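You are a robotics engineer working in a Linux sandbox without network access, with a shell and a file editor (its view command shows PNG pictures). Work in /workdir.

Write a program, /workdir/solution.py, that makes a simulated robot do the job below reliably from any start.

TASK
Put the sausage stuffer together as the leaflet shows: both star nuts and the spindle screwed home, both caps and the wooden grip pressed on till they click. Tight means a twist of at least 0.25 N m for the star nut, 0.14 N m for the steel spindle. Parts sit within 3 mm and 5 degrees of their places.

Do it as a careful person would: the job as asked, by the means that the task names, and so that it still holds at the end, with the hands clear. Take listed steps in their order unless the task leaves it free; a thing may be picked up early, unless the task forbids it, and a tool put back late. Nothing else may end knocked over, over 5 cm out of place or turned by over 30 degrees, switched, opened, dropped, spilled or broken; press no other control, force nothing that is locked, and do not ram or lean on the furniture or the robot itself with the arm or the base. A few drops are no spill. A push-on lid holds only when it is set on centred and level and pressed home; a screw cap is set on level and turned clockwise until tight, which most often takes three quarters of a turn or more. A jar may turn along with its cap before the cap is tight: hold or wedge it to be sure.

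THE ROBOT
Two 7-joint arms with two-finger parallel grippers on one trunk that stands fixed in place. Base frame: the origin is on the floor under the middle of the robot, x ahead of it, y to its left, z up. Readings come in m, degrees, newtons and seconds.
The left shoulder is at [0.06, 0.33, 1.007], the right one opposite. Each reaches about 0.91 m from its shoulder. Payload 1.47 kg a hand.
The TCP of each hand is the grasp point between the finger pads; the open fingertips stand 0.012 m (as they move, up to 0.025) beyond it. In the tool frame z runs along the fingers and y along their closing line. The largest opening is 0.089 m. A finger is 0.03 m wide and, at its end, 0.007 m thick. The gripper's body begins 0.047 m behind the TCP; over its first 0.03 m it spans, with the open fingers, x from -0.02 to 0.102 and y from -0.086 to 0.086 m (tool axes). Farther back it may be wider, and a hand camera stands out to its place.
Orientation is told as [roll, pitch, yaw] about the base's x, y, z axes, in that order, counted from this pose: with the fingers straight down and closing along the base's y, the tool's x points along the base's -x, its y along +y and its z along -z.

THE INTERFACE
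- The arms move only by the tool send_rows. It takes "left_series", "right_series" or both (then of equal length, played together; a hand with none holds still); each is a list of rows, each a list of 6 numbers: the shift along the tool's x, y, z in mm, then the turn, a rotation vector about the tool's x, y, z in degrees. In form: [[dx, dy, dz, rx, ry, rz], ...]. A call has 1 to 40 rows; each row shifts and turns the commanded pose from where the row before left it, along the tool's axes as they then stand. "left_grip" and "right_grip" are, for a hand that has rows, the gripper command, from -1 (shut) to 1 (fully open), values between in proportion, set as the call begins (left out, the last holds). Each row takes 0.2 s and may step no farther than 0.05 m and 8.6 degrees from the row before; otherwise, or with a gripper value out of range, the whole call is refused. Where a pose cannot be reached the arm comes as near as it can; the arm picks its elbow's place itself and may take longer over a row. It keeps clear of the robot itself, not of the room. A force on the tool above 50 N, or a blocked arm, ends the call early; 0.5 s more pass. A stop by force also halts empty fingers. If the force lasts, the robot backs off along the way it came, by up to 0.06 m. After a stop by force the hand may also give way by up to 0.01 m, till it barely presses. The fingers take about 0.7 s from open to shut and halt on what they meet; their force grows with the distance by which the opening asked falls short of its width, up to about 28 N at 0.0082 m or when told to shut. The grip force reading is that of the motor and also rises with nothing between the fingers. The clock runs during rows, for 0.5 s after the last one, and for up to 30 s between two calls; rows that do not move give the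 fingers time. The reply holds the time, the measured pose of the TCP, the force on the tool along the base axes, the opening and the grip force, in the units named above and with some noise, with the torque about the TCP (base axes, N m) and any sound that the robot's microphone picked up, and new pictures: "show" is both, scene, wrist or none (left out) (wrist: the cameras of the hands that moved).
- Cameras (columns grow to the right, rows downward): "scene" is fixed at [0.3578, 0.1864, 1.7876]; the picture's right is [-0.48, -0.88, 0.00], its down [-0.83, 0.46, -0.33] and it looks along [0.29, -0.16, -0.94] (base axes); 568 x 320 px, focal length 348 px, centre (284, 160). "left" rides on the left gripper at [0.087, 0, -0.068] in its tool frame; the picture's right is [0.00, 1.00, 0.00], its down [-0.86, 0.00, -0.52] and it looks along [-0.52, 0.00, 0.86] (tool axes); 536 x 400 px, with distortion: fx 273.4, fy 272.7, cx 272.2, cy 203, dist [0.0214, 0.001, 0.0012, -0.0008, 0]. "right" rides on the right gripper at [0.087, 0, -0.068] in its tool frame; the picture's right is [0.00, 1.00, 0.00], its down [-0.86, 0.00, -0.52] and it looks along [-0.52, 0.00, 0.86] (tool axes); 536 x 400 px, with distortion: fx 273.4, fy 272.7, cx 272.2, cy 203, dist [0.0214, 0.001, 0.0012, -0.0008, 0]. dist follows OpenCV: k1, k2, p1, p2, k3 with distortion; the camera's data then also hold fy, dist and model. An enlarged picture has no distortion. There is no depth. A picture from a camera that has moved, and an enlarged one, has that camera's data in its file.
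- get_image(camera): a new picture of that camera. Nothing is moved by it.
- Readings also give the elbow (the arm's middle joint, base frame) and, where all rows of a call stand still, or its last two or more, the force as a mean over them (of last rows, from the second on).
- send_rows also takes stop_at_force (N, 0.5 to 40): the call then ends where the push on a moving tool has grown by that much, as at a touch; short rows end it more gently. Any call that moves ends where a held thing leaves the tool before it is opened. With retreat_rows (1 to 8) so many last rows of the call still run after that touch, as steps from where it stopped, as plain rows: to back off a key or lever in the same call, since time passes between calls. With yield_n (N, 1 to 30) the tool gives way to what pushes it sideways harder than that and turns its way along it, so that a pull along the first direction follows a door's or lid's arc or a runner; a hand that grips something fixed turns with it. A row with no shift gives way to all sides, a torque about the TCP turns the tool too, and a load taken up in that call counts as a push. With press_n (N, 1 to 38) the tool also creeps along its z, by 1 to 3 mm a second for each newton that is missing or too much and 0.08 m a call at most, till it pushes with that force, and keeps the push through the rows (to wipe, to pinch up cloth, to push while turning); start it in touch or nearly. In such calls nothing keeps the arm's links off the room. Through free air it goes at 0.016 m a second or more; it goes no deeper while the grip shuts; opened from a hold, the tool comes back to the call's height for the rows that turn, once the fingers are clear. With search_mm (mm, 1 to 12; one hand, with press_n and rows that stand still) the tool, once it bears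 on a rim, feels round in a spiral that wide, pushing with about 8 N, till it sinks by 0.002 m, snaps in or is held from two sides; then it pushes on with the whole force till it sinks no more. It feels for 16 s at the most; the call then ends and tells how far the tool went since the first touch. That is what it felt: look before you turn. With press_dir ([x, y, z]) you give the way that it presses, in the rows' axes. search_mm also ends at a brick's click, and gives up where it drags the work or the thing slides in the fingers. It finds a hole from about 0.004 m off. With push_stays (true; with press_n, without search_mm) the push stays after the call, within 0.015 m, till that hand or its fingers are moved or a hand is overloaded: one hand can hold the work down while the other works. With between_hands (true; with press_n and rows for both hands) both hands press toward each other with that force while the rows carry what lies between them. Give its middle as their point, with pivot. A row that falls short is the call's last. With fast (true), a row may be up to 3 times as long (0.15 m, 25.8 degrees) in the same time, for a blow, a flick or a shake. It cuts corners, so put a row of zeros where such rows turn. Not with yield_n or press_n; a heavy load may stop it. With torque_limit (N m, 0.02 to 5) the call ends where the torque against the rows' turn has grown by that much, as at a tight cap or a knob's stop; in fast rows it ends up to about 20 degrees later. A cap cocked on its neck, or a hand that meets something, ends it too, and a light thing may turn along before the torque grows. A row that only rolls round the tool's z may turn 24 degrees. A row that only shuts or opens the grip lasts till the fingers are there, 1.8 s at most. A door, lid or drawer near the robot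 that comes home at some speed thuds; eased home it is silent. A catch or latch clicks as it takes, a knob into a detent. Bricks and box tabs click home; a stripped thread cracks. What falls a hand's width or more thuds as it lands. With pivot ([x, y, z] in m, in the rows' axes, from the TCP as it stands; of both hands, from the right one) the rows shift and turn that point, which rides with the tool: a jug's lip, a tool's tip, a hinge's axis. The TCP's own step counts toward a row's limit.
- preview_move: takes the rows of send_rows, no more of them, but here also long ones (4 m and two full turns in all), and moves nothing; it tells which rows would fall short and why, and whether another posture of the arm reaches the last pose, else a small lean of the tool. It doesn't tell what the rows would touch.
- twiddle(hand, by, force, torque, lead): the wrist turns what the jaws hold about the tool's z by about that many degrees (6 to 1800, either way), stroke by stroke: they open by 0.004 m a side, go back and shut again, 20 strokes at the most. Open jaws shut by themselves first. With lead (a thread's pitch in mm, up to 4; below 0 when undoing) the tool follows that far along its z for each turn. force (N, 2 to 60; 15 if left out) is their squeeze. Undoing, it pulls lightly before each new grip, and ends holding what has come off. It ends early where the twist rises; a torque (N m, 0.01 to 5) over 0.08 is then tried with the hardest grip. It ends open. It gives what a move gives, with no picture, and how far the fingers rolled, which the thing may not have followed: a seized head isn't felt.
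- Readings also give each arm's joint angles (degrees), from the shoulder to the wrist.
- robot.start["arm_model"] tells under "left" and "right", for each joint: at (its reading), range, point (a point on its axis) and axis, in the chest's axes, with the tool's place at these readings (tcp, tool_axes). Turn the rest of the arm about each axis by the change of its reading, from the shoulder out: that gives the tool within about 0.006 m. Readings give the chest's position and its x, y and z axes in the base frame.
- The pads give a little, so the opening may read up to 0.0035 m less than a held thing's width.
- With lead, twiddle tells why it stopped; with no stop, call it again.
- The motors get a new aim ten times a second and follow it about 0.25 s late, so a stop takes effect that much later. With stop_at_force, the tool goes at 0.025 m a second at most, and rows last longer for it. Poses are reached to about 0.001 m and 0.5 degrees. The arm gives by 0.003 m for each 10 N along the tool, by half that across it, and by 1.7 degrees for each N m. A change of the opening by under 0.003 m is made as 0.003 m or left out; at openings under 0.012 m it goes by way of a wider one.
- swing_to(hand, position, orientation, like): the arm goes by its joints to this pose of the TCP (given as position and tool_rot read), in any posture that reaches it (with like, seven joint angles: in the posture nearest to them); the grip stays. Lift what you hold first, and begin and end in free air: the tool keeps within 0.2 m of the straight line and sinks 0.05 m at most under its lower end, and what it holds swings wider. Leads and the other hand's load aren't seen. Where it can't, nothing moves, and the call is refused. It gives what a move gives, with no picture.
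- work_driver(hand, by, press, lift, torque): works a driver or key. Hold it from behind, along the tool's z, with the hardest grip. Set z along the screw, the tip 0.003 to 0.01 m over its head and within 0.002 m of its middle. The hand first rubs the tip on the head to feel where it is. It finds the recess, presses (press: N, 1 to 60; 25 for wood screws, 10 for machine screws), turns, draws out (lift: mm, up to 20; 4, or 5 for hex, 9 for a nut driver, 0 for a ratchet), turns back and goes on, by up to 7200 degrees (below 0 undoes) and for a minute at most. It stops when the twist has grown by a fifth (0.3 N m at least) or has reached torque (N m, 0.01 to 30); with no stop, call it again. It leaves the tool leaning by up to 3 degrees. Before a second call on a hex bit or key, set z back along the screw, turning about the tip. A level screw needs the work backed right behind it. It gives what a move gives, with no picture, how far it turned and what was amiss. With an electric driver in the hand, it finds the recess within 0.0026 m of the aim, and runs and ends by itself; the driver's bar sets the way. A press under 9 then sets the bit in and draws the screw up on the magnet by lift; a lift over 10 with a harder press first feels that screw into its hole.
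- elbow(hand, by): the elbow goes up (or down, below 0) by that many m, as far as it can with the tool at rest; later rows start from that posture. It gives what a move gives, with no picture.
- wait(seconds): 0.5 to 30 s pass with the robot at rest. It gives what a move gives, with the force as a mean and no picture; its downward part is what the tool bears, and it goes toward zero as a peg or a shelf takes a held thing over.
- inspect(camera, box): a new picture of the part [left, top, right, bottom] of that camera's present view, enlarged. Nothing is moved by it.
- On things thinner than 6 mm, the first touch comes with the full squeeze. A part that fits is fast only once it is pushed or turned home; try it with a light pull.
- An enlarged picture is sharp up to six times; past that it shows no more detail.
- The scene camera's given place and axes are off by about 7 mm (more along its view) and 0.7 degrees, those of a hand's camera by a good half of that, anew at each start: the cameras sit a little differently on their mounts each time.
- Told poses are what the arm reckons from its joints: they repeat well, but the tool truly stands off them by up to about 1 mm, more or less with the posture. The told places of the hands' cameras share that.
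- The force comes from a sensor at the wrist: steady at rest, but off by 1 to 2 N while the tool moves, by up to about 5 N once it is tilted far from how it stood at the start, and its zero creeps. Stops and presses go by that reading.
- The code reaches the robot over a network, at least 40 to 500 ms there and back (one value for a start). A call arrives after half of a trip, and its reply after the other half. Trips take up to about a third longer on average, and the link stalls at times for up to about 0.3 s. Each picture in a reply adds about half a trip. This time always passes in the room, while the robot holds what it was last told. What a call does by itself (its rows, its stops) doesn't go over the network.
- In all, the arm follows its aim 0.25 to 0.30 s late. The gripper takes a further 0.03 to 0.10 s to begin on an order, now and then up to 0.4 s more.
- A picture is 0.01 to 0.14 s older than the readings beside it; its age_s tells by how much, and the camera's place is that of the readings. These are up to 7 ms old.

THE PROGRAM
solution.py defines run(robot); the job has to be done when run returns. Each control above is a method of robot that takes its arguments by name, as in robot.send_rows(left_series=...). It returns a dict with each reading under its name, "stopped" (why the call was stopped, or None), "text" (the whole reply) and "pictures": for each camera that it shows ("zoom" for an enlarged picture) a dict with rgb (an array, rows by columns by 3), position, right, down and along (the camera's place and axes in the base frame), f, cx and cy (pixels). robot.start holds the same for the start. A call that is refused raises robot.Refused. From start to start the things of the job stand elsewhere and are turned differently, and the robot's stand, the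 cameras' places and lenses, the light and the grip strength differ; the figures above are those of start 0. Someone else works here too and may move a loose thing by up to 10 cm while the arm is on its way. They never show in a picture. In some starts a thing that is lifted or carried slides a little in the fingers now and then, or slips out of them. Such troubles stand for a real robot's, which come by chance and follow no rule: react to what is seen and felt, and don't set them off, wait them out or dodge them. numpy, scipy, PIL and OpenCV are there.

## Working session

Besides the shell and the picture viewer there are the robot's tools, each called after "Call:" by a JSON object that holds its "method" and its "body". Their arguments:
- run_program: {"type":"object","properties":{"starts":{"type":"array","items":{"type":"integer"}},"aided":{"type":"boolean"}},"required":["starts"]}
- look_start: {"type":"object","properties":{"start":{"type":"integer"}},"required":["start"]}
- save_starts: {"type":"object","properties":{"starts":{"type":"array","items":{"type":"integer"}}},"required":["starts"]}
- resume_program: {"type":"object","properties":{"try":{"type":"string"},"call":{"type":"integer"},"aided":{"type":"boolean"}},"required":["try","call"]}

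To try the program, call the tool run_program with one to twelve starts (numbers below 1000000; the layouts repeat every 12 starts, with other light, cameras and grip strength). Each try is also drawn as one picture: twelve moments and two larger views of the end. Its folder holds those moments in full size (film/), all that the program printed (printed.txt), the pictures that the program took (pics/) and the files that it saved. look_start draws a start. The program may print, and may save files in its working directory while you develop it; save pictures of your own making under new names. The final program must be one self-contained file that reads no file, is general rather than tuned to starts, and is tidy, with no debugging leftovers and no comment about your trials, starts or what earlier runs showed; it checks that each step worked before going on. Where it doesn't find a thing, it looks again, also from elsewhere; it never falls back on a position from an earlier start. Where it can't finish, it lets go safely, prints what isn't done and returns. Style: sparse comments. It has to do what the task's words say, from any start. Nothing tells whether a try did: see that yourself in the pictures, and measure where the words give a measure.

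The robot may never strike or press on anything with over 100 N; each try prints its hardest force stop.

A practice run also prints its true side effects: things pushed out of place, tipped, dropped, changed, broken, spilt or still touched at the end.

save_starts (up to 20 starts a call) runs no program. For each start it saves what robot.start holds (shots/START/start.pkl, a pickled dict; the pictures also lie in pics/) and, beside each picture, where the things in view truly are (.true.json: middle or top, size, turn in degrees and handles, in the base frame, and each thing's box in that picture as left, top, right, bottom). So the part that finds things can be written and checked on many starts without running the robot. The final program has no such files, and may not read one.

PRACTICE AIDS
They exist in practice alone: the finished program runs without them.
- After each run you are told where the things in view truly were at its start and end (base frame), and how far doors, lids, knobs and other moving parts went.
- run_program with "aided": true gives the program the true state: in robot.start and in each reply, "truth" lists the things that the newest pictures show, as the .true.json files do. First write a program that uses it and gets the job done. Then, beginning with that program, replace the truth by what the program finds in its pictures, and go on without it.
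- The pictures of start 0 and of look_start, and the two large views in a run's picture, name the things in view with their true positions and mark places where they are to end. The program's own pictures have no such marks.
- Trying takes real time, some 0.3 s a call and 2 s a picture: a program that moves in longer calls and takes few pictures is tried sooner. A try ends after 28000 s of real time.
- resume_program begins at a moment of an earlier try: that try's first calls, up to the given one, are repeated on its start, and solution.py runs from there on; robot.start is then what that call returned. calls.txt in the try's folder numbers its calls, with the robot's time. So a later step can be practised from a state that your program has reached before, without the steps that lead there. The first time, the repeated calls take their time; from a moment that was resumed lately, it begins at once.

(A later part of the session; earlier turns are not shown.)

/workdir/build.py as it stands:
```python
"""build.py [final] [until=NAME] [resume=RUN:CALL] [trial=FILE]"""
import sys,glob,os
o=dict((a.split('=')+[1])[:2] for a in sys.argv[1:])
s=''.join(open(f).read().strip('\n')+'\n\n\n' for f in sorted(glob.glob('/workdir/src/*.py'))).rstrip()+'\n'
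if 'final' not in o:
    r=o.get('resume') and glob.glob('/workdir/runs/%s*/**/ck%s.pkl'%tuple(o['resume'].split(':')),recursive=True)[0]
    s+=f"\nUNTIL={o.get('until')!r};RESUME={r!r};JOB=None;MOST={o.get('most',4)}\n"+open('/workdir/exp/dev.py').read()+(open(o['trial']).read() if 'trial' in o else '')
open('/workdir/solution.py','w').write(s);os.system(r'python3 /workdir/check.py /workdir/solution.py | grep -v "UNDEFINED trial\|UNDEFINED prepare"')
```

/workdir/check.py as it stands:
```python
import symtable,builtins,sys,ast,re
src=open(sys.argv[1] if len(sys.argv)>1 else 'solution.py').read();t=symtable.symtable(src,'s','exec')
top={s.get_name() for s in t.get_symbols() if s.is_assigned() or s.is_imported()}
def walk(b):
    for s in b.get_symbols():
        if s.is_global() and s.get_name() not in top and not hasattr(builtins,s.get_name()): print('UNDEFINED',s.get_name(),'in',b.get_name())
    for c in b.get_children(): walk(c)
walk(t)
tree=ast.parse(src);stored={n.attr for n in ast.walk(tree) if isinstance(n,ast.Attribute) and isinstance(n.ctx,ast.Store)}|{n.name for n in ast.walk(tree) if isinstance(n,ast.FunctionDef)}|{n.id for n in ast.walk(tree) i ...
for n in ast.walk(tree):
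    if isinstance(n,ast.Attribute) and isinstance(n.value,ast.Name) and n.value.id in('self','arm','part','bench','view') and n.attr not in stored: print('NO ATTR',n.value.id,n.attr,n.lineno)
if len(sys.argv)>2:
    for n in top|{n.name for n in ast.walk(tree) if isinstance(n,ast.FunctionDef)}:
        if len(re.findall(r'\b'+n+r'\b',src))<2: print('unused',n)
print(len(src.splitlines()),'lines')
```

View /workdir/runs/042_start242/film.png

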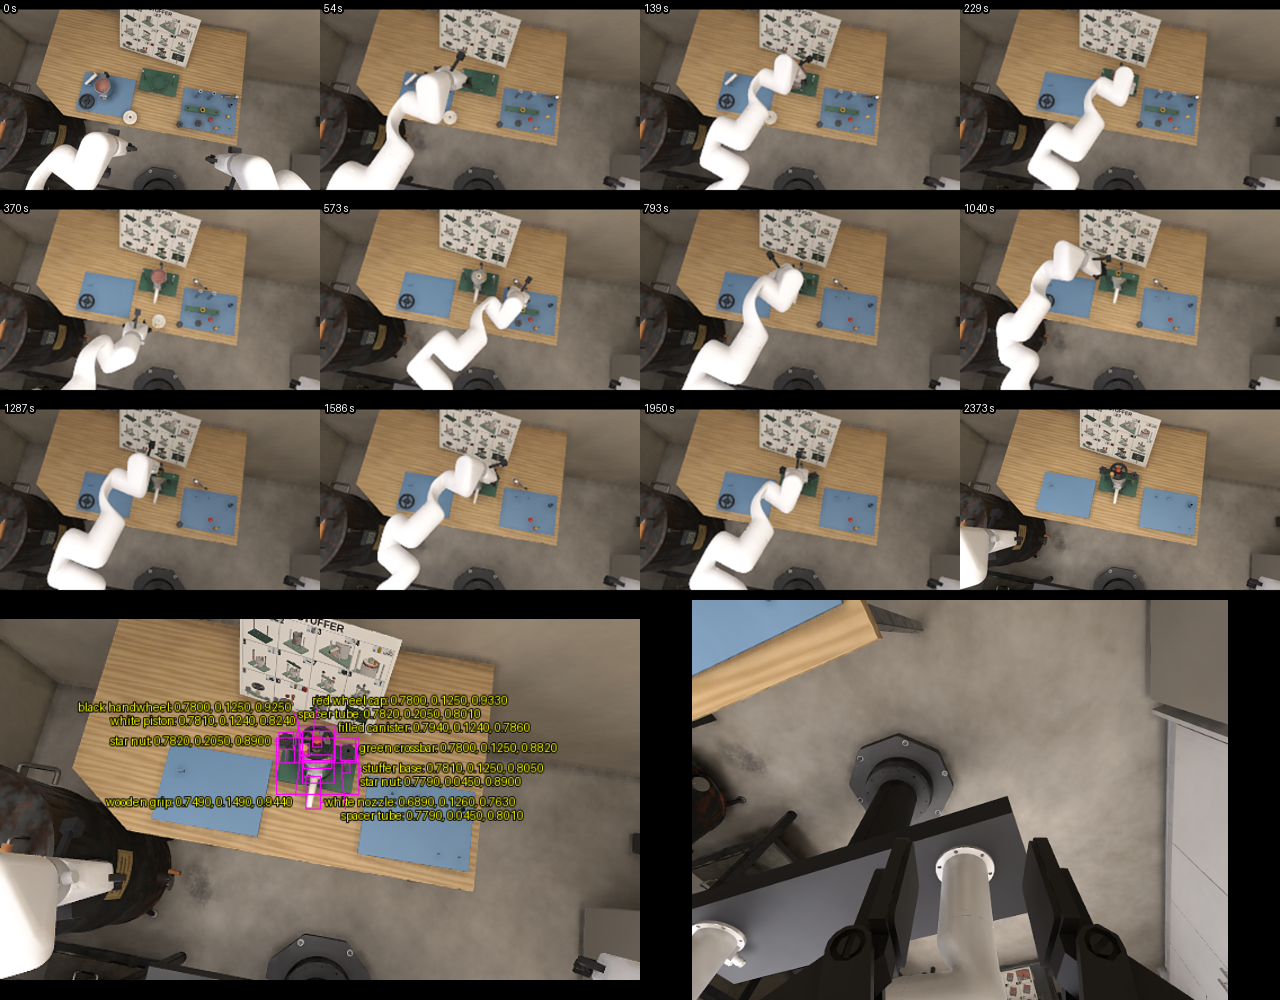

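```bash
cd /workdir && cat exp/dev.py; cat lg.sh rw.sh; awk '{printf "%s:%.1f:%s ", $1,$2-p,substr($4,1,1); p=$2}' runs/042_start242/calls.txt | tr ' ' '\n' | sed -n 540,1010p | cut -d: -f2,3 | sed 's/:s//' | tr '\n' ' '
```

```text
# ---- development harness (not part of the final program)
import pickle, time, traceback
np.set_printoptions(precision=1, suppress=True, linewidth=220, legacy='1.25')
OUT = open('out.txt', 'w'); RAW = open('raw.txt', 'w'); T0 = time.time()
NAMES = dict(base='stuffer base', canister='filled canister', piston='white piston', crossbar='green crossbar', handwheel='black handwheel', nozzle='white nozzle', nut='star nut', tube='spacer tube', spindle='steel spindle', red='red wheel cap', vent='yellow vent cap', grip='wooden grip')
def P(*a): print(*a, file=OUT, flush=True)
class Spy:
    def __init__(s, r, n=0): s.r, s.n, s.start, s.Refused, s.truth, s.last = r, n, r.start, r.Refused, [], None
    def __getattr__(s, k):
        def f(**kw):
            s.n += 1
            rep = getattr(s.r, k)(**kw); s.last = rep
            if rep.get('truth'): s.truth = rep['truth'] + [u for u in s.truth if not any(u['name'] == w['name'] and (u['name'] not in ('star nut', 'spacer tube') or norm(np.subtract(u['centre'], w['centre'])) < .015) for w in rep['truth'])][:40]
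            if k not in ('inspect', 'get_image'):
                a = JOB.active.side if JOB.active else 'left'
                o = {q.replace(a + '_', ''): (len(v) if 'series' in q else np.round(v, 2).tolist() if not isinstance(v, (str, bool)) else v) for q, v in kw.items()}
                print(s.n, k, o, f"t{rep['clock']:.0f}", np.array(rep[a + '_position']) * 1e3, 'F', np.array(rep[a + '_force']), 'Mz', rep[a + '_torque'][2], 'w', round(rep[a + '_gripper_width'] * 1e3, 1), 'g', rep[a + '_grasp_force'], (rep['stopped'] or '').split(';')[0].replace('stopped in ', '').replace('the force on the tool changed by as much as was asked', 'TOUCH'), {q: v for q, v in rep.items() if not q.startswith(('left', 'right', 'chest', 'stopped')) and q not in ('clock', 'stopped', 'text', 'pictures', 'truth')} or '', file=RAW, flush=True)
            return rep
        return f
def err(part, T, least=0):
    c = apply(T, part.shape.middle); name = next(v for k, v in NAMES.items() if k in part.name)
    us = [u for u in JOB.robot.truth if u['name'] == name]
    if not us: return ''
    u = min(us, key=lambda u: norm(c - u['centre']))
    if norm(c - u['centre']) < least * MM: return ''
    return f"err {(c - u['centre']) * 1e3} tilt {angle(T[:3, 2], Z):.1f}/{u['tilt']} yaw {heading(T[:3, 0]):.1f}/{u['yaw']:.0f}"
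SUP = [0]; CHK = [0, None]; _refine = refine
def refine(*a, **k):
    r = _refine(*a, **k); SUP[0] = r[0]; CHK[:] = max(CHK, r, key=first); return r
REC = [0]; DONE = []
def state(): return dict(places=[(p.parent is not None, p.place) for p in JOB.parts], arms=[(a.side, a.mount, a.aim, a.tool, a.width, a.held and JOB.parts.index(a.held), a.hold) for a in JOB.arms], q=JOB.active and JOB.active.q, fast=[p.fast for p in JOB.parts], seat=[p.seat for p in JOB.parts], upset=[p.upset for p in JOB.parts], handled=JOB.handled and JOB.parts.index(JOB.handled), more=[(a.mount_support, a.held_width, a.room) for a in JOB.arms], gains=[a.gains for a in JOB.arms], done=list(DONE), active=JOB.active and JOB.active.side, surveys=JOB.surveys, n=JOB.robot.n)
def record(tag, part, views, before):
    REC[0] += 1
    pickle.dump(dict(part=JOB.parts.index(part), before=before, after=state(), truth=JOB.robot.truth, views=[(dict(rgb=v.rgb, f=v.f, cx=v.centre[0] + .5, cy=v.centre[1] + .5), v.camera, v.screens[0][1], v.w) for v in views]), open(f'r{REC[0]:03d}_{tag}.pkl', 'wb'))
    return f'r{REC[0]}'
def checkpoint(name, **more):
    b = JOB.bench
    pickle.dump(dict(state(), bench={k: v for k, v in vars(b).items() if k not in ('parts', 'places')}, **more), open(f'ck{JOB.robot.n}.pkl', 'wb')); P(f'== ck {JOB.robot.n} {name} [{time.time() - T0:.0f}s]')
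def wrap(cls, name):
    def deco(f):
        old = getattr(cls, name); setattr(cls, name, lambda *a, **k: f(old, *a, **k))
    return deco
LASTV = []; ALLV = []
@wrap(Arm, 'view_of')
def _(old, a, *x):
    v = old(a, *x); v.w = a.width; LASTV[:] = [v]; ALLV[:] = [None] * len(ALLV[:-3]) + ALLV[-3:] + [v]; return v
@wrap(Arm, 'calibrate')
def _(old, a, *x):
    r = old(a, *x); d = inv(MOUNT) @ a.mount; P('mount', a.side, d[:3, 3] * 1e3, rotvec(d) * 1e3, f'{SUP[0]:.2f}'); return r
@wrap(Bench, 'update')
def _(old, b, views):
    s = state(); r = old(b, views); P('survey', record('survey', JOB.parts[0], views, s), 'missing', [p.name for p in JOB.parts if p.place is None], 'off', [(p.name, e) for p in JOB.parts if not p.parent and p.place is not None for e in [err(p, p.pose, 4)] if e]); return r
@wrap(Job, 'measure')
def _(old, j, part, views, *x, **k):
    s, T = state(), part.pose; CHK[0] = 0
    ok = False
    try: r = old(j, part, views, *x, **k); ok = True; return r
    finally: (len(views) > 1 or not ok) and P('  see', part.name, record('see', part, views, s), f'{CHK[0]:.2f} {SUP[0]:.2f}', (part.pose - T)[:3, 3] * 1e3, err(part, part.pose))
@wrap(Job, 'measure_hold')
def _(old, j, arm, *x, **k):
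    s, H, part = state(), arm.hold, arm.held; CHK[0] = 0
    try: return old(j, arm, *x, **k)
    finally: P('  hold', record('hold', part, LASTV, s), f'{CHK[0]:.2f} w{arm.width * 1e3:.1f}', (apply(arm.hold, part.shape.middle) - apply(H, part.shape.middle)) * 1e3, np.degrees(rotvec(arm.hold @ inv(H))), err(part, arm.tool @ arm.hold))
@wrap(Job, 'check')
def _(old, j, arm, part, *x, **k):
    s, r, n = state(), None, len(ALLV)
    CHK[:] = 0, part.pose; T = part.pose
    try: r = old(j, arm, part, *x, **k); return r
    finally: P(' over', part.name, record('over', part, ALLV[n:], s), f'views {len(ALLV) - n} sup {CHK[0]:.2f} dz {(CHK[1][2, 3] - T[2, 3]) * 1e3:.1f}', err(part, part.pose))
@wrap(Job, 'pick')
def _(old, j, part, m):
    if m.arm: P(' pick', part.name, m.arm.side, f'cost {m.cost:.1f} tilt {angle((part.pose @ m.grasp)[:3, 2], -Z):.0f} call {j.robot.n}')
    return old(j, part, m)
@wrap(Job, 'insert')
def _(old, j, arm, part):
    checkpoint('insert ' + part.name, insert=1); return old(j, arm, part)
@wrap(Job, 'lower')
def _(old, j, arm, T, *x):
    n = j.robot.n
    try: return old(j, arm, T, *x)
    finally: P(' lower calls', n, j.robot.n - n, 'off', (arm.tool @ arm.hold - T)[:3, 3] * 1e3)
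for _n in ('press', 'holds_fast', 'screw', 'tighten', 'push_home', 'set_down', 'let_go'):
    @wrap(Job, _n)
    def _(old, j, *x, _n=_n):
        n = j.robot.n; r = old(j, *x); j.robot.n > n and P(' ' + _n, n, j.robot.n - n, '' if r is None else r); return r
@wrap(Job, 'fit')
def _(old, j, part):
    if j.parts.index(part) in DONE and part.parent: return
    checkpoint('fit ' + part.name)
    if part.name == UNTIL: raise SystemError('until')
    try: old(j, part)
    except j.troubles as e:
        P('TROUBLE', e, where(e)); checkpoint('trouble', trouble=1); TROUBLES.append(e)
        if len(TROUBLES) > MOST: raise SystemError('troubles')
        raise
    DONE.append(j.parts.index(part))
TROUBLES = []
PATHS = []
@wrap(Arm, 'run')
def _(old, a, path, *x, **k):
    q, T = a.q, a.aim
    r = old(a, path, *x, **k)
    if len(path) > 3:
        PATHS.append((a.side, q, T, np.array(path), a.q, a.tool))
        if not r and not alike(a.tool, path[-1], 6, 3): P(' SHORT', a.robot.n, gap(a.tool, path[-1]), np.degrees(a.q), [l for l in a.robot.last['text'].split('\n') if not l.startswith(('left_', 'right_', 'clock', 'chest'))])
    return r
@wrap(Arm, 'swing')
def _(old, a, *x):
    n = a.robot.n; old(a, *x); P(' swing', a.side, n, a.robot.n - n, alike(a.tool, x[0], 5, 3))
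def where(e): return ' < '.join(f'{f.name}:{f.lineno}' for f in traceback.extract_tb(e.__traceback__)[::-1] if f.name not in ('_', '<lambda>'))
def run(robot):
    global JOB
    JOB = None; spy = Spy(robot); JOB = j = Job(spy)
    try:
        if RESUME:
            d = pickle.load(open(RESUME, 'rb')); spy.n = d['n']; j.bench = Bench(d['bench']['origin'], j.parts); vars(j.bench).update(d['bench']); j.surveys = d['surveys']
            for p, (fitted, T) in zip(j.parts, d['places']): p.parent, p.place = p.host if fitted else None, T
            j.arms = [a for a in j.arms if a.side in [x[0] for x in d['arms']]]
            for a, (side, a.mount, a.aim, was, _, held, a.hold) in zip(j.arms, d['arms']):
                a.aim = a.tool @ inv(was) @ a.aim
                a.held = held and j.parts[held]
                if side == d['active']: j.active = a
            DONE[:] = d['done']
            for p, p.fast, p.seat in zip(j.parts, d['fast'], d.get('seat', [None] * 20)): pass
            for p, p.upset in zip(j.parts, d.get('upset', [])): pass
            j.handled = d.get('handled') and j.parts[d['handled']]
            if d.get('trouble') and j.handled: j.handled.upset = True
            for a, (a.mount_support, a.held_width, a.room) in zip(j.arms, d['more']): pass
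            for a, a.gains in zip(j.arms, d.get('gains', [1., 1.])): pass
            if 'prepare' in globals(): prepare(j)
            if 'trial' in globals(): return trial(j, d.get('insert'))
            if d.get('insert'): j.insert(j.active, j.active.held)
            if d.get('trouble'): j.let_go(); j.survey()
        left = j.assemble(); P('LEFT', [p.name for p in left]); print('left', [p.name for p in left])
    except Exception as e:
        P(repr(e), where(e)); checkpoint('crash')
    pickle.dump(PATHS, open('paths.pkl', 'wb'))
    import resource; P(f'end call {spy.n} [{time.time() - T0:.0f}s, cpu {time.process_time():.0f}s, {resource.getrusage(0).ru_maxrss // 1024} MB]')
#!/bin/bash
# lg.sh [run-prefix] : out.txt (without see/hold lines unless V=1) and contact calls
for d in $(ls -d /workdir/runs/${1:-$(ls /workdir/runs | tail -1 | cut -c1-3)}*); do echo "## $(basename $d)"
if [ -n "$V" ]; then cat $d/out.txt; else grep -v '^  see\|^  hold' $d/out.txt; fi
[ -n "$R" ] && grep "$R" $d/raw.txt | sed "s/send_rows //; s/'//g; s/stop_at_force/saf/; s/ (left hand)//; s/ (right hand)//" | cut -c1-330
done; true
#!/bin/bash
# rw.sh run from to
awk -v a=$2 -v b=$3 '$1>=a && $1<=b' /workdir/runs/$1*/raw.txt | sed "s/send_rows //; s/'//g; s/stop_at_force/saf/; s/ (left hand)//; s/ (right hand)//; s/series/n/; s/  */ /g" | cut -c1-${4:-190}
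1.0 7.0 1.4 2.4 1.5 7.0 1.0 2.4 1.0 7.0 1.0 2.5 1.6 7.1 1.0 2.5 1.2 7.0 1.0 2.7 1.5 7.8 1.8 2.6 1.5 7.0 1.0 2.5 1.5 7.0 1.0 2.7 0.8 1.4 7.7 4.9 1.2 0.1:i 0.1:i 0.1:i 0.2:i 3.6 0.8 0.0:i 0.2:i 0.1:i 0.1:i 3.7 0.8 0.1:i 0.1:i 0.2:i 0.1:i 9.4 5.6 1.2 0.0:i 0.2:i 0.1:i 0.2:i 3.9 0.8 0.1:i 0.1:i 0.1:i 0.1:i 3.8 0.8 0.1:i 0.1:i 0.1:i 0.1:i 20.7 1.0:w 0.1:i 2.5 1.0:w 0.1:i 9.3 1.5 1.1:w 0.0:i 2.4 1.0:w 0.1:i 1.6 2.0 1.6 1.0 1.0 1.0 1.5 0.8 0.9 1.0 1.2 1.1 1.0:w 0.1:i 1.6 1.1:w 0.0:i 6.4 1.1:w 0.0:i 2.7 1.1:w 0.1:i 2.8 5.2 1.0:w 0.2:i 2.1 1.1:w 0.1:i 1.0 2.0 1.2 1.3:w 1.9 1.1:w 0.1:i 8.8 1.1:w 0.0:i 1.6:w 0.1:i 2.6 1.0:w 0.1:i 1.7:w 0.1:i 2.6 1.5 2.8 0.8 0.8 0.9 1.3 3.5 3.4 1.1:w 0.0:i 2.4 1.0:w 0.1:i 1.7 2.0 1.0 2.4 1.6 1.7 1.5 2.4 1.0 1.8 1.5 2.4 1.0 1.7 1.9 2.5 1.0 2.4 1.0 2.4 1.8 2.3 2.4 2.4 0.9 2.4 1.0 2.4 1.8 2.4 1.5 2.4 1.8 1.8 1.0 2.4 1.0 1.7 1.5 2.4 1.0 1.9 1.6 2.4 1.0 2.3 1.8 2.4 2.6 1.7 1.5 2.6 1.0 2.4 1.5 2.4 1.8 1.7 1.5 2.4 1.0 2.4 1.6 2.4 1.8 1.6 1.6 2.4 1.0 1.6 1.5 2.4 1.0 2.4 1.5 2.4 1.8 1.6 1.5 2.4 1.0 2.4 1.5 2.4 1.8 1.7 1.5 2.4 1.0 1.6 1.5 2.5 0.9 1.8 1.0 2.4 1.2 1.6 1.5 2.4 1.0 1.7 1.6 2.4 1.0 1.7 1.6 2.4 0.9 2.4 1.0 2.4 1.8 1.8 1.0 4.0 1.6 2.3 1.0 4.0 1.8 1.7 1.6 4.0 1.4 1.7 1.5 4.0 1.4 2.4 1.5 4.0 1.8 2.4 1.5 4.0 1.8 1.7 1.0 4.0 1.0 1.6 1.5 4.4 1.0 2.4 1.5 1.1 1.7 1.0 1.2 0.8 0.8 1.0 1.5 1.0 1.0:w 0.1:i 1.6 1.1:w 0.1:i 10.2 1.0 8.8 1.0:w 0.1:i 3.5 1.1:w 0.0:i 11.2 3.6 1.0:w 0.1:i 2.8 1.1:w 0.1:i 1.1 2.6 1.5 1.1:w 1.9 1.1:w 0.1:i 6.5 1.1:w 0.0:i 6.4 1.0 1.7 5.9 1.1:w 0.0:i 2.5 1.1:w 0.0:i 8.0 3.4 1.0 0.8 8.0 1.1:w 0.1:i 2.1 1.1:w 0.1:i 1.1 2.8 1.2 1.0:w 1.8 1.1:w 0.1:i 8.5 1.9 1.5 3.4 1.1:w 0.0:i 1.8:w 0.0:i 2.3 1.0:w 0.1:i 1.8:w 0.1:i 2.4 7.8 1.0 2.0 3.0 6.8 1.1:w 0.1:i 2.2 1.1:w 0.0:i 2.1 3.2 1.2 2.5 1.0 1.7 1.0 2.4 1.0 1.8 1.2 2.4 1.0 2.3 1.3 2.4 1.7 1.7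 1.0 2.4 1.0 2.4 1.5 2.4 1.8 1.8 1.0 2.8 1.0 2.4 1.2 2.4 1.7 1.6 1.2 2.6 1.9 2.3 1.0 2.4 1.8 1.7 1.2 2.4 1.0 2.0 1.2 2.4 1.0 2.3 1.0 2.4 1.8 1.6 1.2 2.4 1.0 2.3 1.0 2.8 2.2 1.7 1.2 2.4 1.0 1.8 1.2 2.4 1.0 2.4 1.2 2.4 1.9 2.4 1.8 2.4 1.8 1.7 1.2 2.8 1.0 2.4 1.2 2.8 1.4 2.3 1.2 2.4 1.8 
```

```bash
cd /workdir && python3 build.py until=spindle most=2
```

```text
2134 lines
```

Call:
{"method": "run_program", "body": {"starts": [242], "aided": true}}

```text
start 242: the program ran to its end; ended at 1333 s after 719 calls; force stops 0; side effects: none; picture: runs/043_start242/film.png
truly, at the start (base frame, m): stuffer base middle [0.781, 0.125, 0.805], turned -91.0 degrees; filled canister middle [0.695, 0.412, 0.778], turned -90.0 degrees; white nozzle middle [0.73, 0.517, 0.74], turned -128.0 degrees; white piston middle [0.55, 0.246, 0.744], turned 84.0 degrees; green crossbar middle [0.658, -0.142, 0.744], turned -89.0 degrees; spacer tube middle [0.733, -0.102, 0.793], turned -89.0 degrees; spacer tube middle [0.734, -0.172, 0.793], turned -89.0 degrees; black handwheel middle [0.598, 0.512, 0.741], turned -90.0 degrees; star nut middle [0.558, -0.03, 0.738], turned -69.0 degrees; star nut middle [0.583, -0.131, 0.738], turned -89.0 degrees; yellow vent cap middle [0.647, -0.288, 0.741], turned -84.0 degrees; steel spindle middle [0.765, -0.297, 0.741], turned 5.0 degrees; red wheel cap middle [0.615, -0.197, 0.737], turned 116.0 degrees; wooden grip middle [0.572, -0.227, 0.748], turned -3.0 degrees; press parts board middle [0.664, -0.182, 0.739], turned -89.0 degrees
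truly, at the end (base frame, m): stuffer base middle [0.781, 0.125, 0.805], turned -91.0 degrees; filled canister middle [0.793, 0.125, 0.786], turned -90.0 degrees; white nozzle middle [0.688, 0.125, 0.763], turned -90.0 degrees; white piston middle [0.781, 0.125, 0.824], turned -90.0 degrees; green crossbar middle [0.781, 0.125, 0.882], turned -91.0 degrees; spacer tube middle [0.783, 0.205, 0.801], turned -86.0 degrees; spacer tube middle [0.78, 0.045, 0.801], turned -160.0 degrees; black handwheel middle [0.598, 0.512, 0.741], turned -90.0 degrees; star nut middle [0.779, 0.045, 0.89], turned 16.0 degrees; star nut middle [0.782, 0.205, 0.89], turned -24.0 degrees; yellow vent cap middle [0.781, 0.098, 0.833], turned 54.0 degrees; steel spindle middle [0.814, -0.112, 0.733], turned 145.0 degrees; red wheel cap middle [0.615, -0.197, 0.737], turned 116.0 degrees; wooden grip middle [0.572, -0.227, 0.748], turned -3.0 degrees; press parts board middle [0.664, -0.182, 0.739], turned -89.0 degrees; leaflet middle [1.026, 0.178, 0.853], turned -99.0 degrees
```

```bash
cd /workdir && cp final_042.py solution.py; V=1 ./lg.sh 043 | sed -n '/fit star nut/,$p' | cut -c1-200
```

```text
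== ck 388 fit star nut [778s]
  see star nut r57 0.62 0.62 [-0.2  0.1  0.1] err [0.4 0.5 0.1] tilt 0.0/0 yaw 60.4/-89
 pick star nut left cost 1.3 tilt 20 call 395
  see star nut r58 0.61 0.59 [-0.2  0.   0. ] err [ 0.2 -0.7  0.1] tilt 0.0/0 yaw 60.5/-89
  hold r59 0.64 w38.4 [ 0.  -0.  -0.6] [-0.1  0.8 -0.2] err [-0.4 -0.3  0.2] tilt 1.0/0 yaw 60.8/-90
  hold r60 0.62 w38.4 [ 0.   0.  -0.1] [-0.  -0.8  0.1] err [-0.2 -0.9 -0.5] tilt 0.5/1 yaw 163.8/14
  hold r61 0.56 w38.4 [ 0.4  0.  -0.3] [ 0.   0.2 -0. ] err [ 0.7 -1.2  0.4] tilt 0.2/0 yaw 163.8/14
  see base r62 0.64 0.56 [0.  0.2 0. ] err [-0.1 -1.4 -0.7] tilt 0.1/0 yaw -91.0/-91
== ck 422 insert star nut [825s]
 lower calls 422 1 off [0.1 0.9 7.9]
 holds_fast 424 2 True
  see star nut r63 0.60 0.60 [0.1 0.2 0. ] err [ 0.4 -1.  -0.1] tilt 0.1/0 yaw 103.8/-46
 tighten 510 2 True
 screw 428 86 
 over star nut r64 views 2 sup 0.57 dz 1.1 err [ 0.5 -1.1 -0.2] tilt 0.1/0 yaw -174.2/-24
== ck 520 fit star nut [1050s]
  see star nut r65 0.68 0.68 [-0.3 -1.7  0.1] err [ 0.1 -1.5  0.2] tilt 0.0/0 yaw 80.5/-69
 pick star nut left cost 2.5 tilt 30 call 526
  see star nut r66 0.62 0.62 [-0.1  0.1  0. ] err [ 0.6 -0.8  0.2] tilt 0.0/0 yaw 80.1/-69
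  hold r67 0.61 w40.0 [-0.3  0.   0.6] [-0.1 -0.1 -1.1] err [ 0.3 -1.   0.3] tilt 0.8/1 yaw 80.8/-70
  hold r68 0.63 w40.0 [ 0.  -0.1  0. ] [ 0.2 -0.2  0.3] err [ 0.2 -0.8  0.3] tilt 0.5/1 yaw -166.2/44
  hold r69 0.65 w40.0 [ 0.4  0.1 -0.3] [-0.2  0.2 -0. ] err [ 0.2 -1.1  0.3] tilt 0.2/0 yaw -166.1/44
  see base r70 0.63 0.51 [-0.1  0.  -0. ] err [-0.6 -1.1 -0.7] tilt 0.1/0 yaw -90.9/-91
== ck 551 insert star nut [1094s]
 lower calls 551 1 off [0.5 0.3 8.2]
 holds_fast 553 2 True
  see star nut r71 0.55 0.53 [0.1 0.3 0. ] err [ 0.3 -1.  -0.1] tilt 0.1/0 yaw 134.5/-16
 tighten 707 4 True
 screw 557 156 
 over star nut r72 views 2 sup 0.55 dz 1.0 err [ 0.3 -1.  -0.1] tilt 0.1/0 yaw -134.1/16
== ck 719 fit spindle [1449s]
SystemError('until') assemble:1974 < run:2130
== ck 719 crash [1449s]
end call 719 [1449s, cpu 150s, 410 MB]
```

```bash
cd /workdir && ./rw.sh 043 421 514 150 | cut -c1-150 | awk '!/fast/' | sed 's/{[^}]*}//' 
```

```text
422  t772 [783.6 203.6 924. ] F [ 0.2 -0.1 0.4] Mz 0.01 w 38.4 g 27.4 
423  t774 [783.6 204.9 917.9] F [0.7 0.2 1.2] Mz 0.04 w 38.4 g 27.5 row 5: TOUCH 
424  t776 [783.6 203.4 917.9] F [-4.8 2.4 3.6] Mz 0.04 w 38.4 g 27.5 
425  t777 [783.6 203.4 917.9] F [-1.5 2. -2.4] Mz 0.0 w 38.4 g 27.6 
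426  t778 [783.6 203.4 917.9] F [-3.4 2.4 1. ] Mz 0.0 w 38.4 g 27.6 
427  t780 [783.6 203.4 917.8] F [0.4 0.1 0.4] Mz -0.01 w 47.6 g 0.1 
428  t781 [784.2 202.3 947.8] F [ 0.1 -0.2 -0.1] Mz 0.02 w 47.6 g 0.1 
429  t783 [784.4 202.7 948.6] F [ 0.1 -0.2 0.3] Mz 0.01 w 47.6 g 0.0 
430  t788 [736.6 206.8 979.7] F [ 0.1 -0.2 0.4] Mz 0.02 w 48.0 g 0.1 
431 wait  t789 [736.6 206.7 979.5] F [ 0.1 -0.3 0.4] Mz 0.03 w 47.6 g 0.0 
433  t791 [781.8 202. 948.2] F [0.4 0. 0.4] Mz 0.03 w 47.6 g 0.1 
434 wait  t792 [781.8 201.9 949. ] F [ 0.1 -0.2 0.6] Mz 0.03 w 47.6 g 0.2 
436  t794 [781.3 202.4 938.9] F [0. 0.2 0.2] Mz 0.0 w 47.6 g 0.1 
437  t796 [781.6 202.3 917.6] F [-0.1 0. 0.5] Mz 0.01 w 47.6 g 0.1 
438  t797 [781.2 202.9 917.7] F [-0.8 1.7 0.6] Mz 0.0 w 40.0 g 28.1 
439  t801 [781.8 205.8 917.3] F [-1.4 3.3 0.6] Mz 0.05 w 40.0 g 28.1 
440  t802 [781.7 205.7 917.4] F [ 0.4 -0.1 0.4] Mz -0.01 w 48.8 g 0.1 
442  t806 [781.3 202.8 917.9] F [-1.3 2.1 0.7] Mz 0.0 w 40.0 g 27.7 
443  t810 [781.8 206.1 917.4] F [1.8 2.7 1.7] Mz 0.03 w 40.0 g 27.4 
444  t812 [782.1 204.8 916.3] F [ 0.3 -0.2 0.4] Mz 0.0 w 48.8 g 0.0 
446  t815 [781.1 202.8 916.9] F [0. 0.2 0.4] Mz -0.01 w 39.6 g 27.4 
447  t819 [782. 206.1 916.8] F [1. 0.8 1.8] Mz 0.05 w 39.6 g 27.8 
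448  t820 [782.2 205. 915.8] F [0.1 0. 0.3] Mz 0.0 w 48.8 g 0.1 
450  t824 [781.4 202.7 916.9] F [-1.2 1.9 0.4] Mz 0.01 w 39.6 g 28.4 
451  t828 [782.1 205.7 916.7] F [3.7 1. 0.7] Mz 0.0 w 39.6 g 28.4 
452  t829 [781.8 205.3 916. ] F [ 0.2 -0.3 0.2] Mz 0.01 w 48.8 g 0.2 
454  t833 [781.4 203.1 916.4] F [-0.4 0.3 0.5] Mz 0.02 w 39.6 g 27.6 
455  t837 [782.2 205.6 915.8] F [-1.1 0.6 1.8] Mz 0.01 w 39.6 g 27.5 
456  t838 [782. 205.5 914.7] F [ 0.2 -0.2 0.5] Mz 0.01 w 48.4 g 0.0 
458  t842 [781.3 203. 916.3] F [ 0.1 -0.2 0.2] Mz 0.01 w 39.6 g 27.6 
459  t847 [781.9 205.9 915.7] F [-3.1 1.1 3.3] Mz 0.02 w 39.6 g 27.7 
460  t848 [782.3 205.4 914.6] F [ 0.2 -0.2 0.4] Mz 0.01 w 48.4 g 0.0 
462  t852 [781.1 202.9 915.6] F [ 0. -0.3 0.4] Mz 0.03 w 39.6 g 27.9 
463  t856 [781.9 205.6 915.6] F [ 0.2 -0.1 2.2] Mz 0.03 w 39.6 g 27.8 
464  t858 [781.8 205.6 915.5] F [ 0.3 -0.2 0.5] Mz 0.0 w 48.4 g 0.0 
466  t862 [780.9 202.7 914.8] F [ 0.1 -0.2 0.3] Mz 0.03 w 39.6 g 28.0 
467  t866 [782. 206.1 914.3] F [ 3.7 -1.5 1.5] Mz 0.04 w 39.6 g 27.8 
468  t867 [781.4 206.4 913.9] F [ 0.3 -0.1 0.2] Mz 0.01 w 48.4 g 0.1 
470  t870 [781.2 203.2 914.6] F [-0.2 -0.3 0.4] Mz 0.03 w 39.6 g 28.2 
471  t874 [782.2 205.7 914.2] F [0.5 0.2 2.4] Mz 0.01 w 39.6 g 28.0 
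472  t875 [781.9 205.8 913.2] F [ 0.3 -0.2 0.2] Mz 0.0 w 48.4 g 0.0 
474  t879 [781.2 203.2 914.5] F [-0.2 -0.1 0.5] Mz 0.04 w 39.6 g 28.1 
475  t883 [782.2 205.6 913.9] F [-1.4 0.2 2.2] Mz 0.03 w 39.6 g 27.8 
476  t884 [782.1 205.6 913.8] F [ 0.3 -0.3 0.3] Mz 0.01 w 48.4 g 0.2 
478  t888 [781.5 203.2 914. ] F [ 0.2 -0.3 0.1] Mz 0.03 w 39.6 g 27.6 
479  t892 [782.1 205.6 913.9] F [-0.3 -0.9 2.4] Mz 0.03 w 39.6 g 27.5 
480  t894 [781.9 206.4 912.6] F [ 0.2 -0.2 -0.1] Mz 0.0 w 48.4 g 0.1 
482  t898 [781.3 202.9 913.6] F [ 0.3 -0.5 0.1] Mz 0.04 w 39.2 g 27.6 
483  t902 [782. 205.9 913.5] F [-2.1 0.7 2.7] Mz 0.04 w 39.2 g 27.4 
484  t903 [782. 205.7 912.3] F [ 0.4 -0.2 0.2] Mz 0.0 w 48.4 g 0.0 
486  t907 [781. 202.6 912.7] F [ 0.1 -0.6 0.2] Mz 0.02 w 39.2 g 27.5 
487  t911 [781.8 206.1 912.4] F [ 3.1 -0.1 0.6] Mz 0.04 w 39.2 g 27.3 
488  t913 [781.8 206.1 912.3] F [0.2 0. 0.2] Mz 0.01 w 48.0 g 0.1 
490  t917 [781.2 203. 912.8] F [-0.8 0.2 0.7] Mz 0.04 w 39.2 g 27.6 
491  t921 [782. 205.7 912.7] F [ 3.5 -0.5 1.8] Mz 0.04 w 39.2 g 27.9 
492  t922 [781.4 205.6 911. ] F [ 0.4 -0.2 0.3] Mz 0.0 w 48.0 g 0.1 
494  t928 [781.8 203.5 913.1] F [-1.3 1.3 1.6] Mz 0.01 w 39.2 g 27.5 
495  t934 [782.2 204.9 913. ] F [0.2 1.4 3.2] Mz 0.02 w 39.2 g 27.9 
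496  t936 [782.2 204.6 910.9] F [0.2 0. 0.1] Mz 0.01 w 48.0 g 0.1 
498  t939 [781.2 202.9 911.4] F [ 0.1 -0.1 0.3] Mz 0.03 w 39.2 g 27.5 
499  t946 [782.1 206. 910.8] F [-1.5 0. 0.4] Mz 0.0 w 39.2 g 27.3 
500  t947 [782.2 206. 910.8] F [ 0.5 -0.4 0. ] Mz -0.01 w 48.0 g 0.0 
502  t951 [781. 203. 911.6] F [ 0.4 -0.2 0.1] Mz 0.04 w 39.2 g 27.9 
503  t958 [782. 206. 911.6] F [ 4.7 -0.2 2.4] Mz 0.03 w 39.2 g 27.8 
504  t960 [782. 206. 911.4] F [ 0.4 -0.2 0.2] Mz 0.0 w 48.0 g 0.1 
506  t964 [781.2 203.1 911.2] F [ 0. -0.1 0.4] Mz 0.04 w 39.2 g 28.1 
507  t972 [781.3 205.7 910.9] F [2.5 0. 0.4] Mz 0.01 w 39.2 g 28.2 row 24: the torque grew by the amount asked 
508  t973 [781.2 205.6 910.7] F [0.5 0. 0.3] Mz -0.01 w 48.0 g 0.1 
510  t977 [781.7 203.8 910.5] F [ 3.7 -2.7 0.3] Mz -0.16 w 39.6 g 27.7 
511  t978 [782.3 204.3 910.8] F [ 2.7 -1.3 0.7] Mz 0.54 w 39.6 g 27.8 
512  t979 [782.6 204.5 910.6] F [ 5.8 -2. 0.9] Mz 0.54 w 40.0 g 28.4 
513  t980 [782.5 204.6 910.5] F [0.3 0. 0.4] Mz 0.02 w 48.4 g 0.1 
514  t982 [781.7 204. 941.8] F [ 0.4 -0.1 0. ] Mz 0.02 w 48.4 g 0.1 
```

```bash
cd /workdir && awk '{printf "%s:%.1f:%s ", $1,$2-p,substr($4,1,1); p=$2}' runs/042_start242/calls.txt | tr ' ' '\n' | sed -n 405,580p | sed 's/:s//' | tr '\n' ' '; ls runs/042_start242/pics | grep png | sed -n 100,160p | tr '\n' ' '; awk '$4=="inspect"||$4=="get_image"{n++; printf "%d=%d ", n, $1}' runs/042_start242/calls.txt | cut -d' ' -f100-150
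```

```text
405:1.2 406:1.1:w 407:1.8 408:1.1:w 409:0.0:i 410:9.1 411:1.1:w 412:0.1:i 413:1.6:w 414:0.1:i 415:2.5 416:1.0:w 417:0.1:i 418:1.7:w 419:0.1:i 420:2.8 421:1.5 422:2.8 423:0.8 424:0.8 425:1.0 426:1.2 427:2.9 428:4.2 429:1.1:w 430:0.0:i 431:2.2 432:1.1:w 433:0.1:i 434:1.6 435:2.0 436:2.0 437:3.9 438:1.0 439:2.8 440:1.5 441:4.0 442:1.0 443:3.2 444:2.3 445:4.0 446:0.9 447:2.6 448:1.5 449:4.3 450:1.0 451:2.5 452:1.5 453:4.4 454:1.0 455:2.4 456:1.6 457:4.1 458:1.4 459:2.3 460:1.8 461:4.0 462:1.4 463:2.5 464:1.6 465:4.1 466:1.0 467:2.5 468:1.6 469:4.0 470:1.0 471:2.4 472:1.9 473:3.9 474:1.8 475:2.6 476:1.5 477:4.1 478:1.0 479:2.4 480:1.5 481:4.0 482:1.0 483:2.4 484:1.6 485:4.0 486:1.1 487:2.6 488:1.0 489:4.0 490:1.0 491:2.5 492:1.2 493:7.0 494:1.0 495:2.4 496:1.6 497:6.9 498:1.5 499:3.1 500:1.0 501:7.0 502:1.8 503:3.2 504:1.5 505:7.0 506:2.2 507:2.6 508:1.5 509:7.0 510:1.4 511:2.4 512:1.0 513:7.0 514:1.0 515:2.5 516:1.6 517:7.0 518:1.0 519:2.4 520:1.0 521:7.0 522:1.0 523:2.6 524:1.5 525:7.4 526:1.0 527:2.4 528:1.0 529:7.0 530:1.0 531:2.4 532:1.5 533:7.7 534:1.0 535:2.3 536:1.2 537:7.0 538:1.0 539:2.5 540:1.0 541:7.0 542:1.4 543:2.4 544:1.5 545:7.0 546:1.0 547:2.4 548:1.0 549:7.0 550:1.0 551:2.5 552:1.6 553:7.1 554:1.0 555:2.5 556:1.2 557:7.0 558:1.0 559:2.7 560:1.5 561:7.8 562:1.8 563:2.6 564:1.5 565:7.0 566:1.0 567:2.5 568:1.5 569:7.0 570:1.0 571:2.7 572:0.8 573:1.4 574:7.7 575:4.9 576:1.2 577:0.1:i 578:0.1:i 579:0.1:i 580:0.2:i 217_zoom.png 219_zoom.png 222_zoom.png 224_zoom.png 237_zoom.png 240_zoom.png 246_zoom.png 249_zoom.png 253_zoom.png 256_zoom.png 264_zoom.png 267_zoom.png 269_zoom.png 272_zoom.png 275_zoom.png 282_zoom.png 285_zoom.png 290_zoom.png 293_zoom.png 297_zoom.png 301_zoom.png 308_zoom.png 313_zoom.png 315_zoom.png 318_zoom.png 320_zoom.png 333_zoom.png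 336_zoom.png 339_zoom.png 343_zoom.png 349_zoom.png 352_zoom.png 360_zoom.png 363_zoom.png 365_zoom.png 368_zoom.png 370_zoom.png 380_zoom.png 383_zoom.png 388_zoom.png 391_zoom.png 397_zoom.png 400_zoom.png 408_zoom.png 411_zoom.png 413_zoom.png 416_zoom.png 418_zoom.png 425_zoom.png 428_zoom.png 433_zoom.png 436_zoom.png 442_zoom.png 445_zoom.png 453_zoom.png 456_zoom.png 458_zoom.png 461_zoom.png 463_zoom.png 475_zoom.png 478_zoom.png 100=343 101=347 102=350 103=356 104=359 105=366 106=369 107=371 108=374 109=376 110=383 111=386 112=390 113=393 114=399 115=402 116=409 117=412 118=414 119=417 120=419 121=430 122=433 123=577 124=578 125=579 126=580 127=583 128=584 129=585 130=586 131=589 132=590 133=591 134=592 135=596 136=597 137=598 138=599 139=602 140=603 141=604 142=605 143=608 144=609 145=610 146=611 147=614 148=617 149=621 150=624
```

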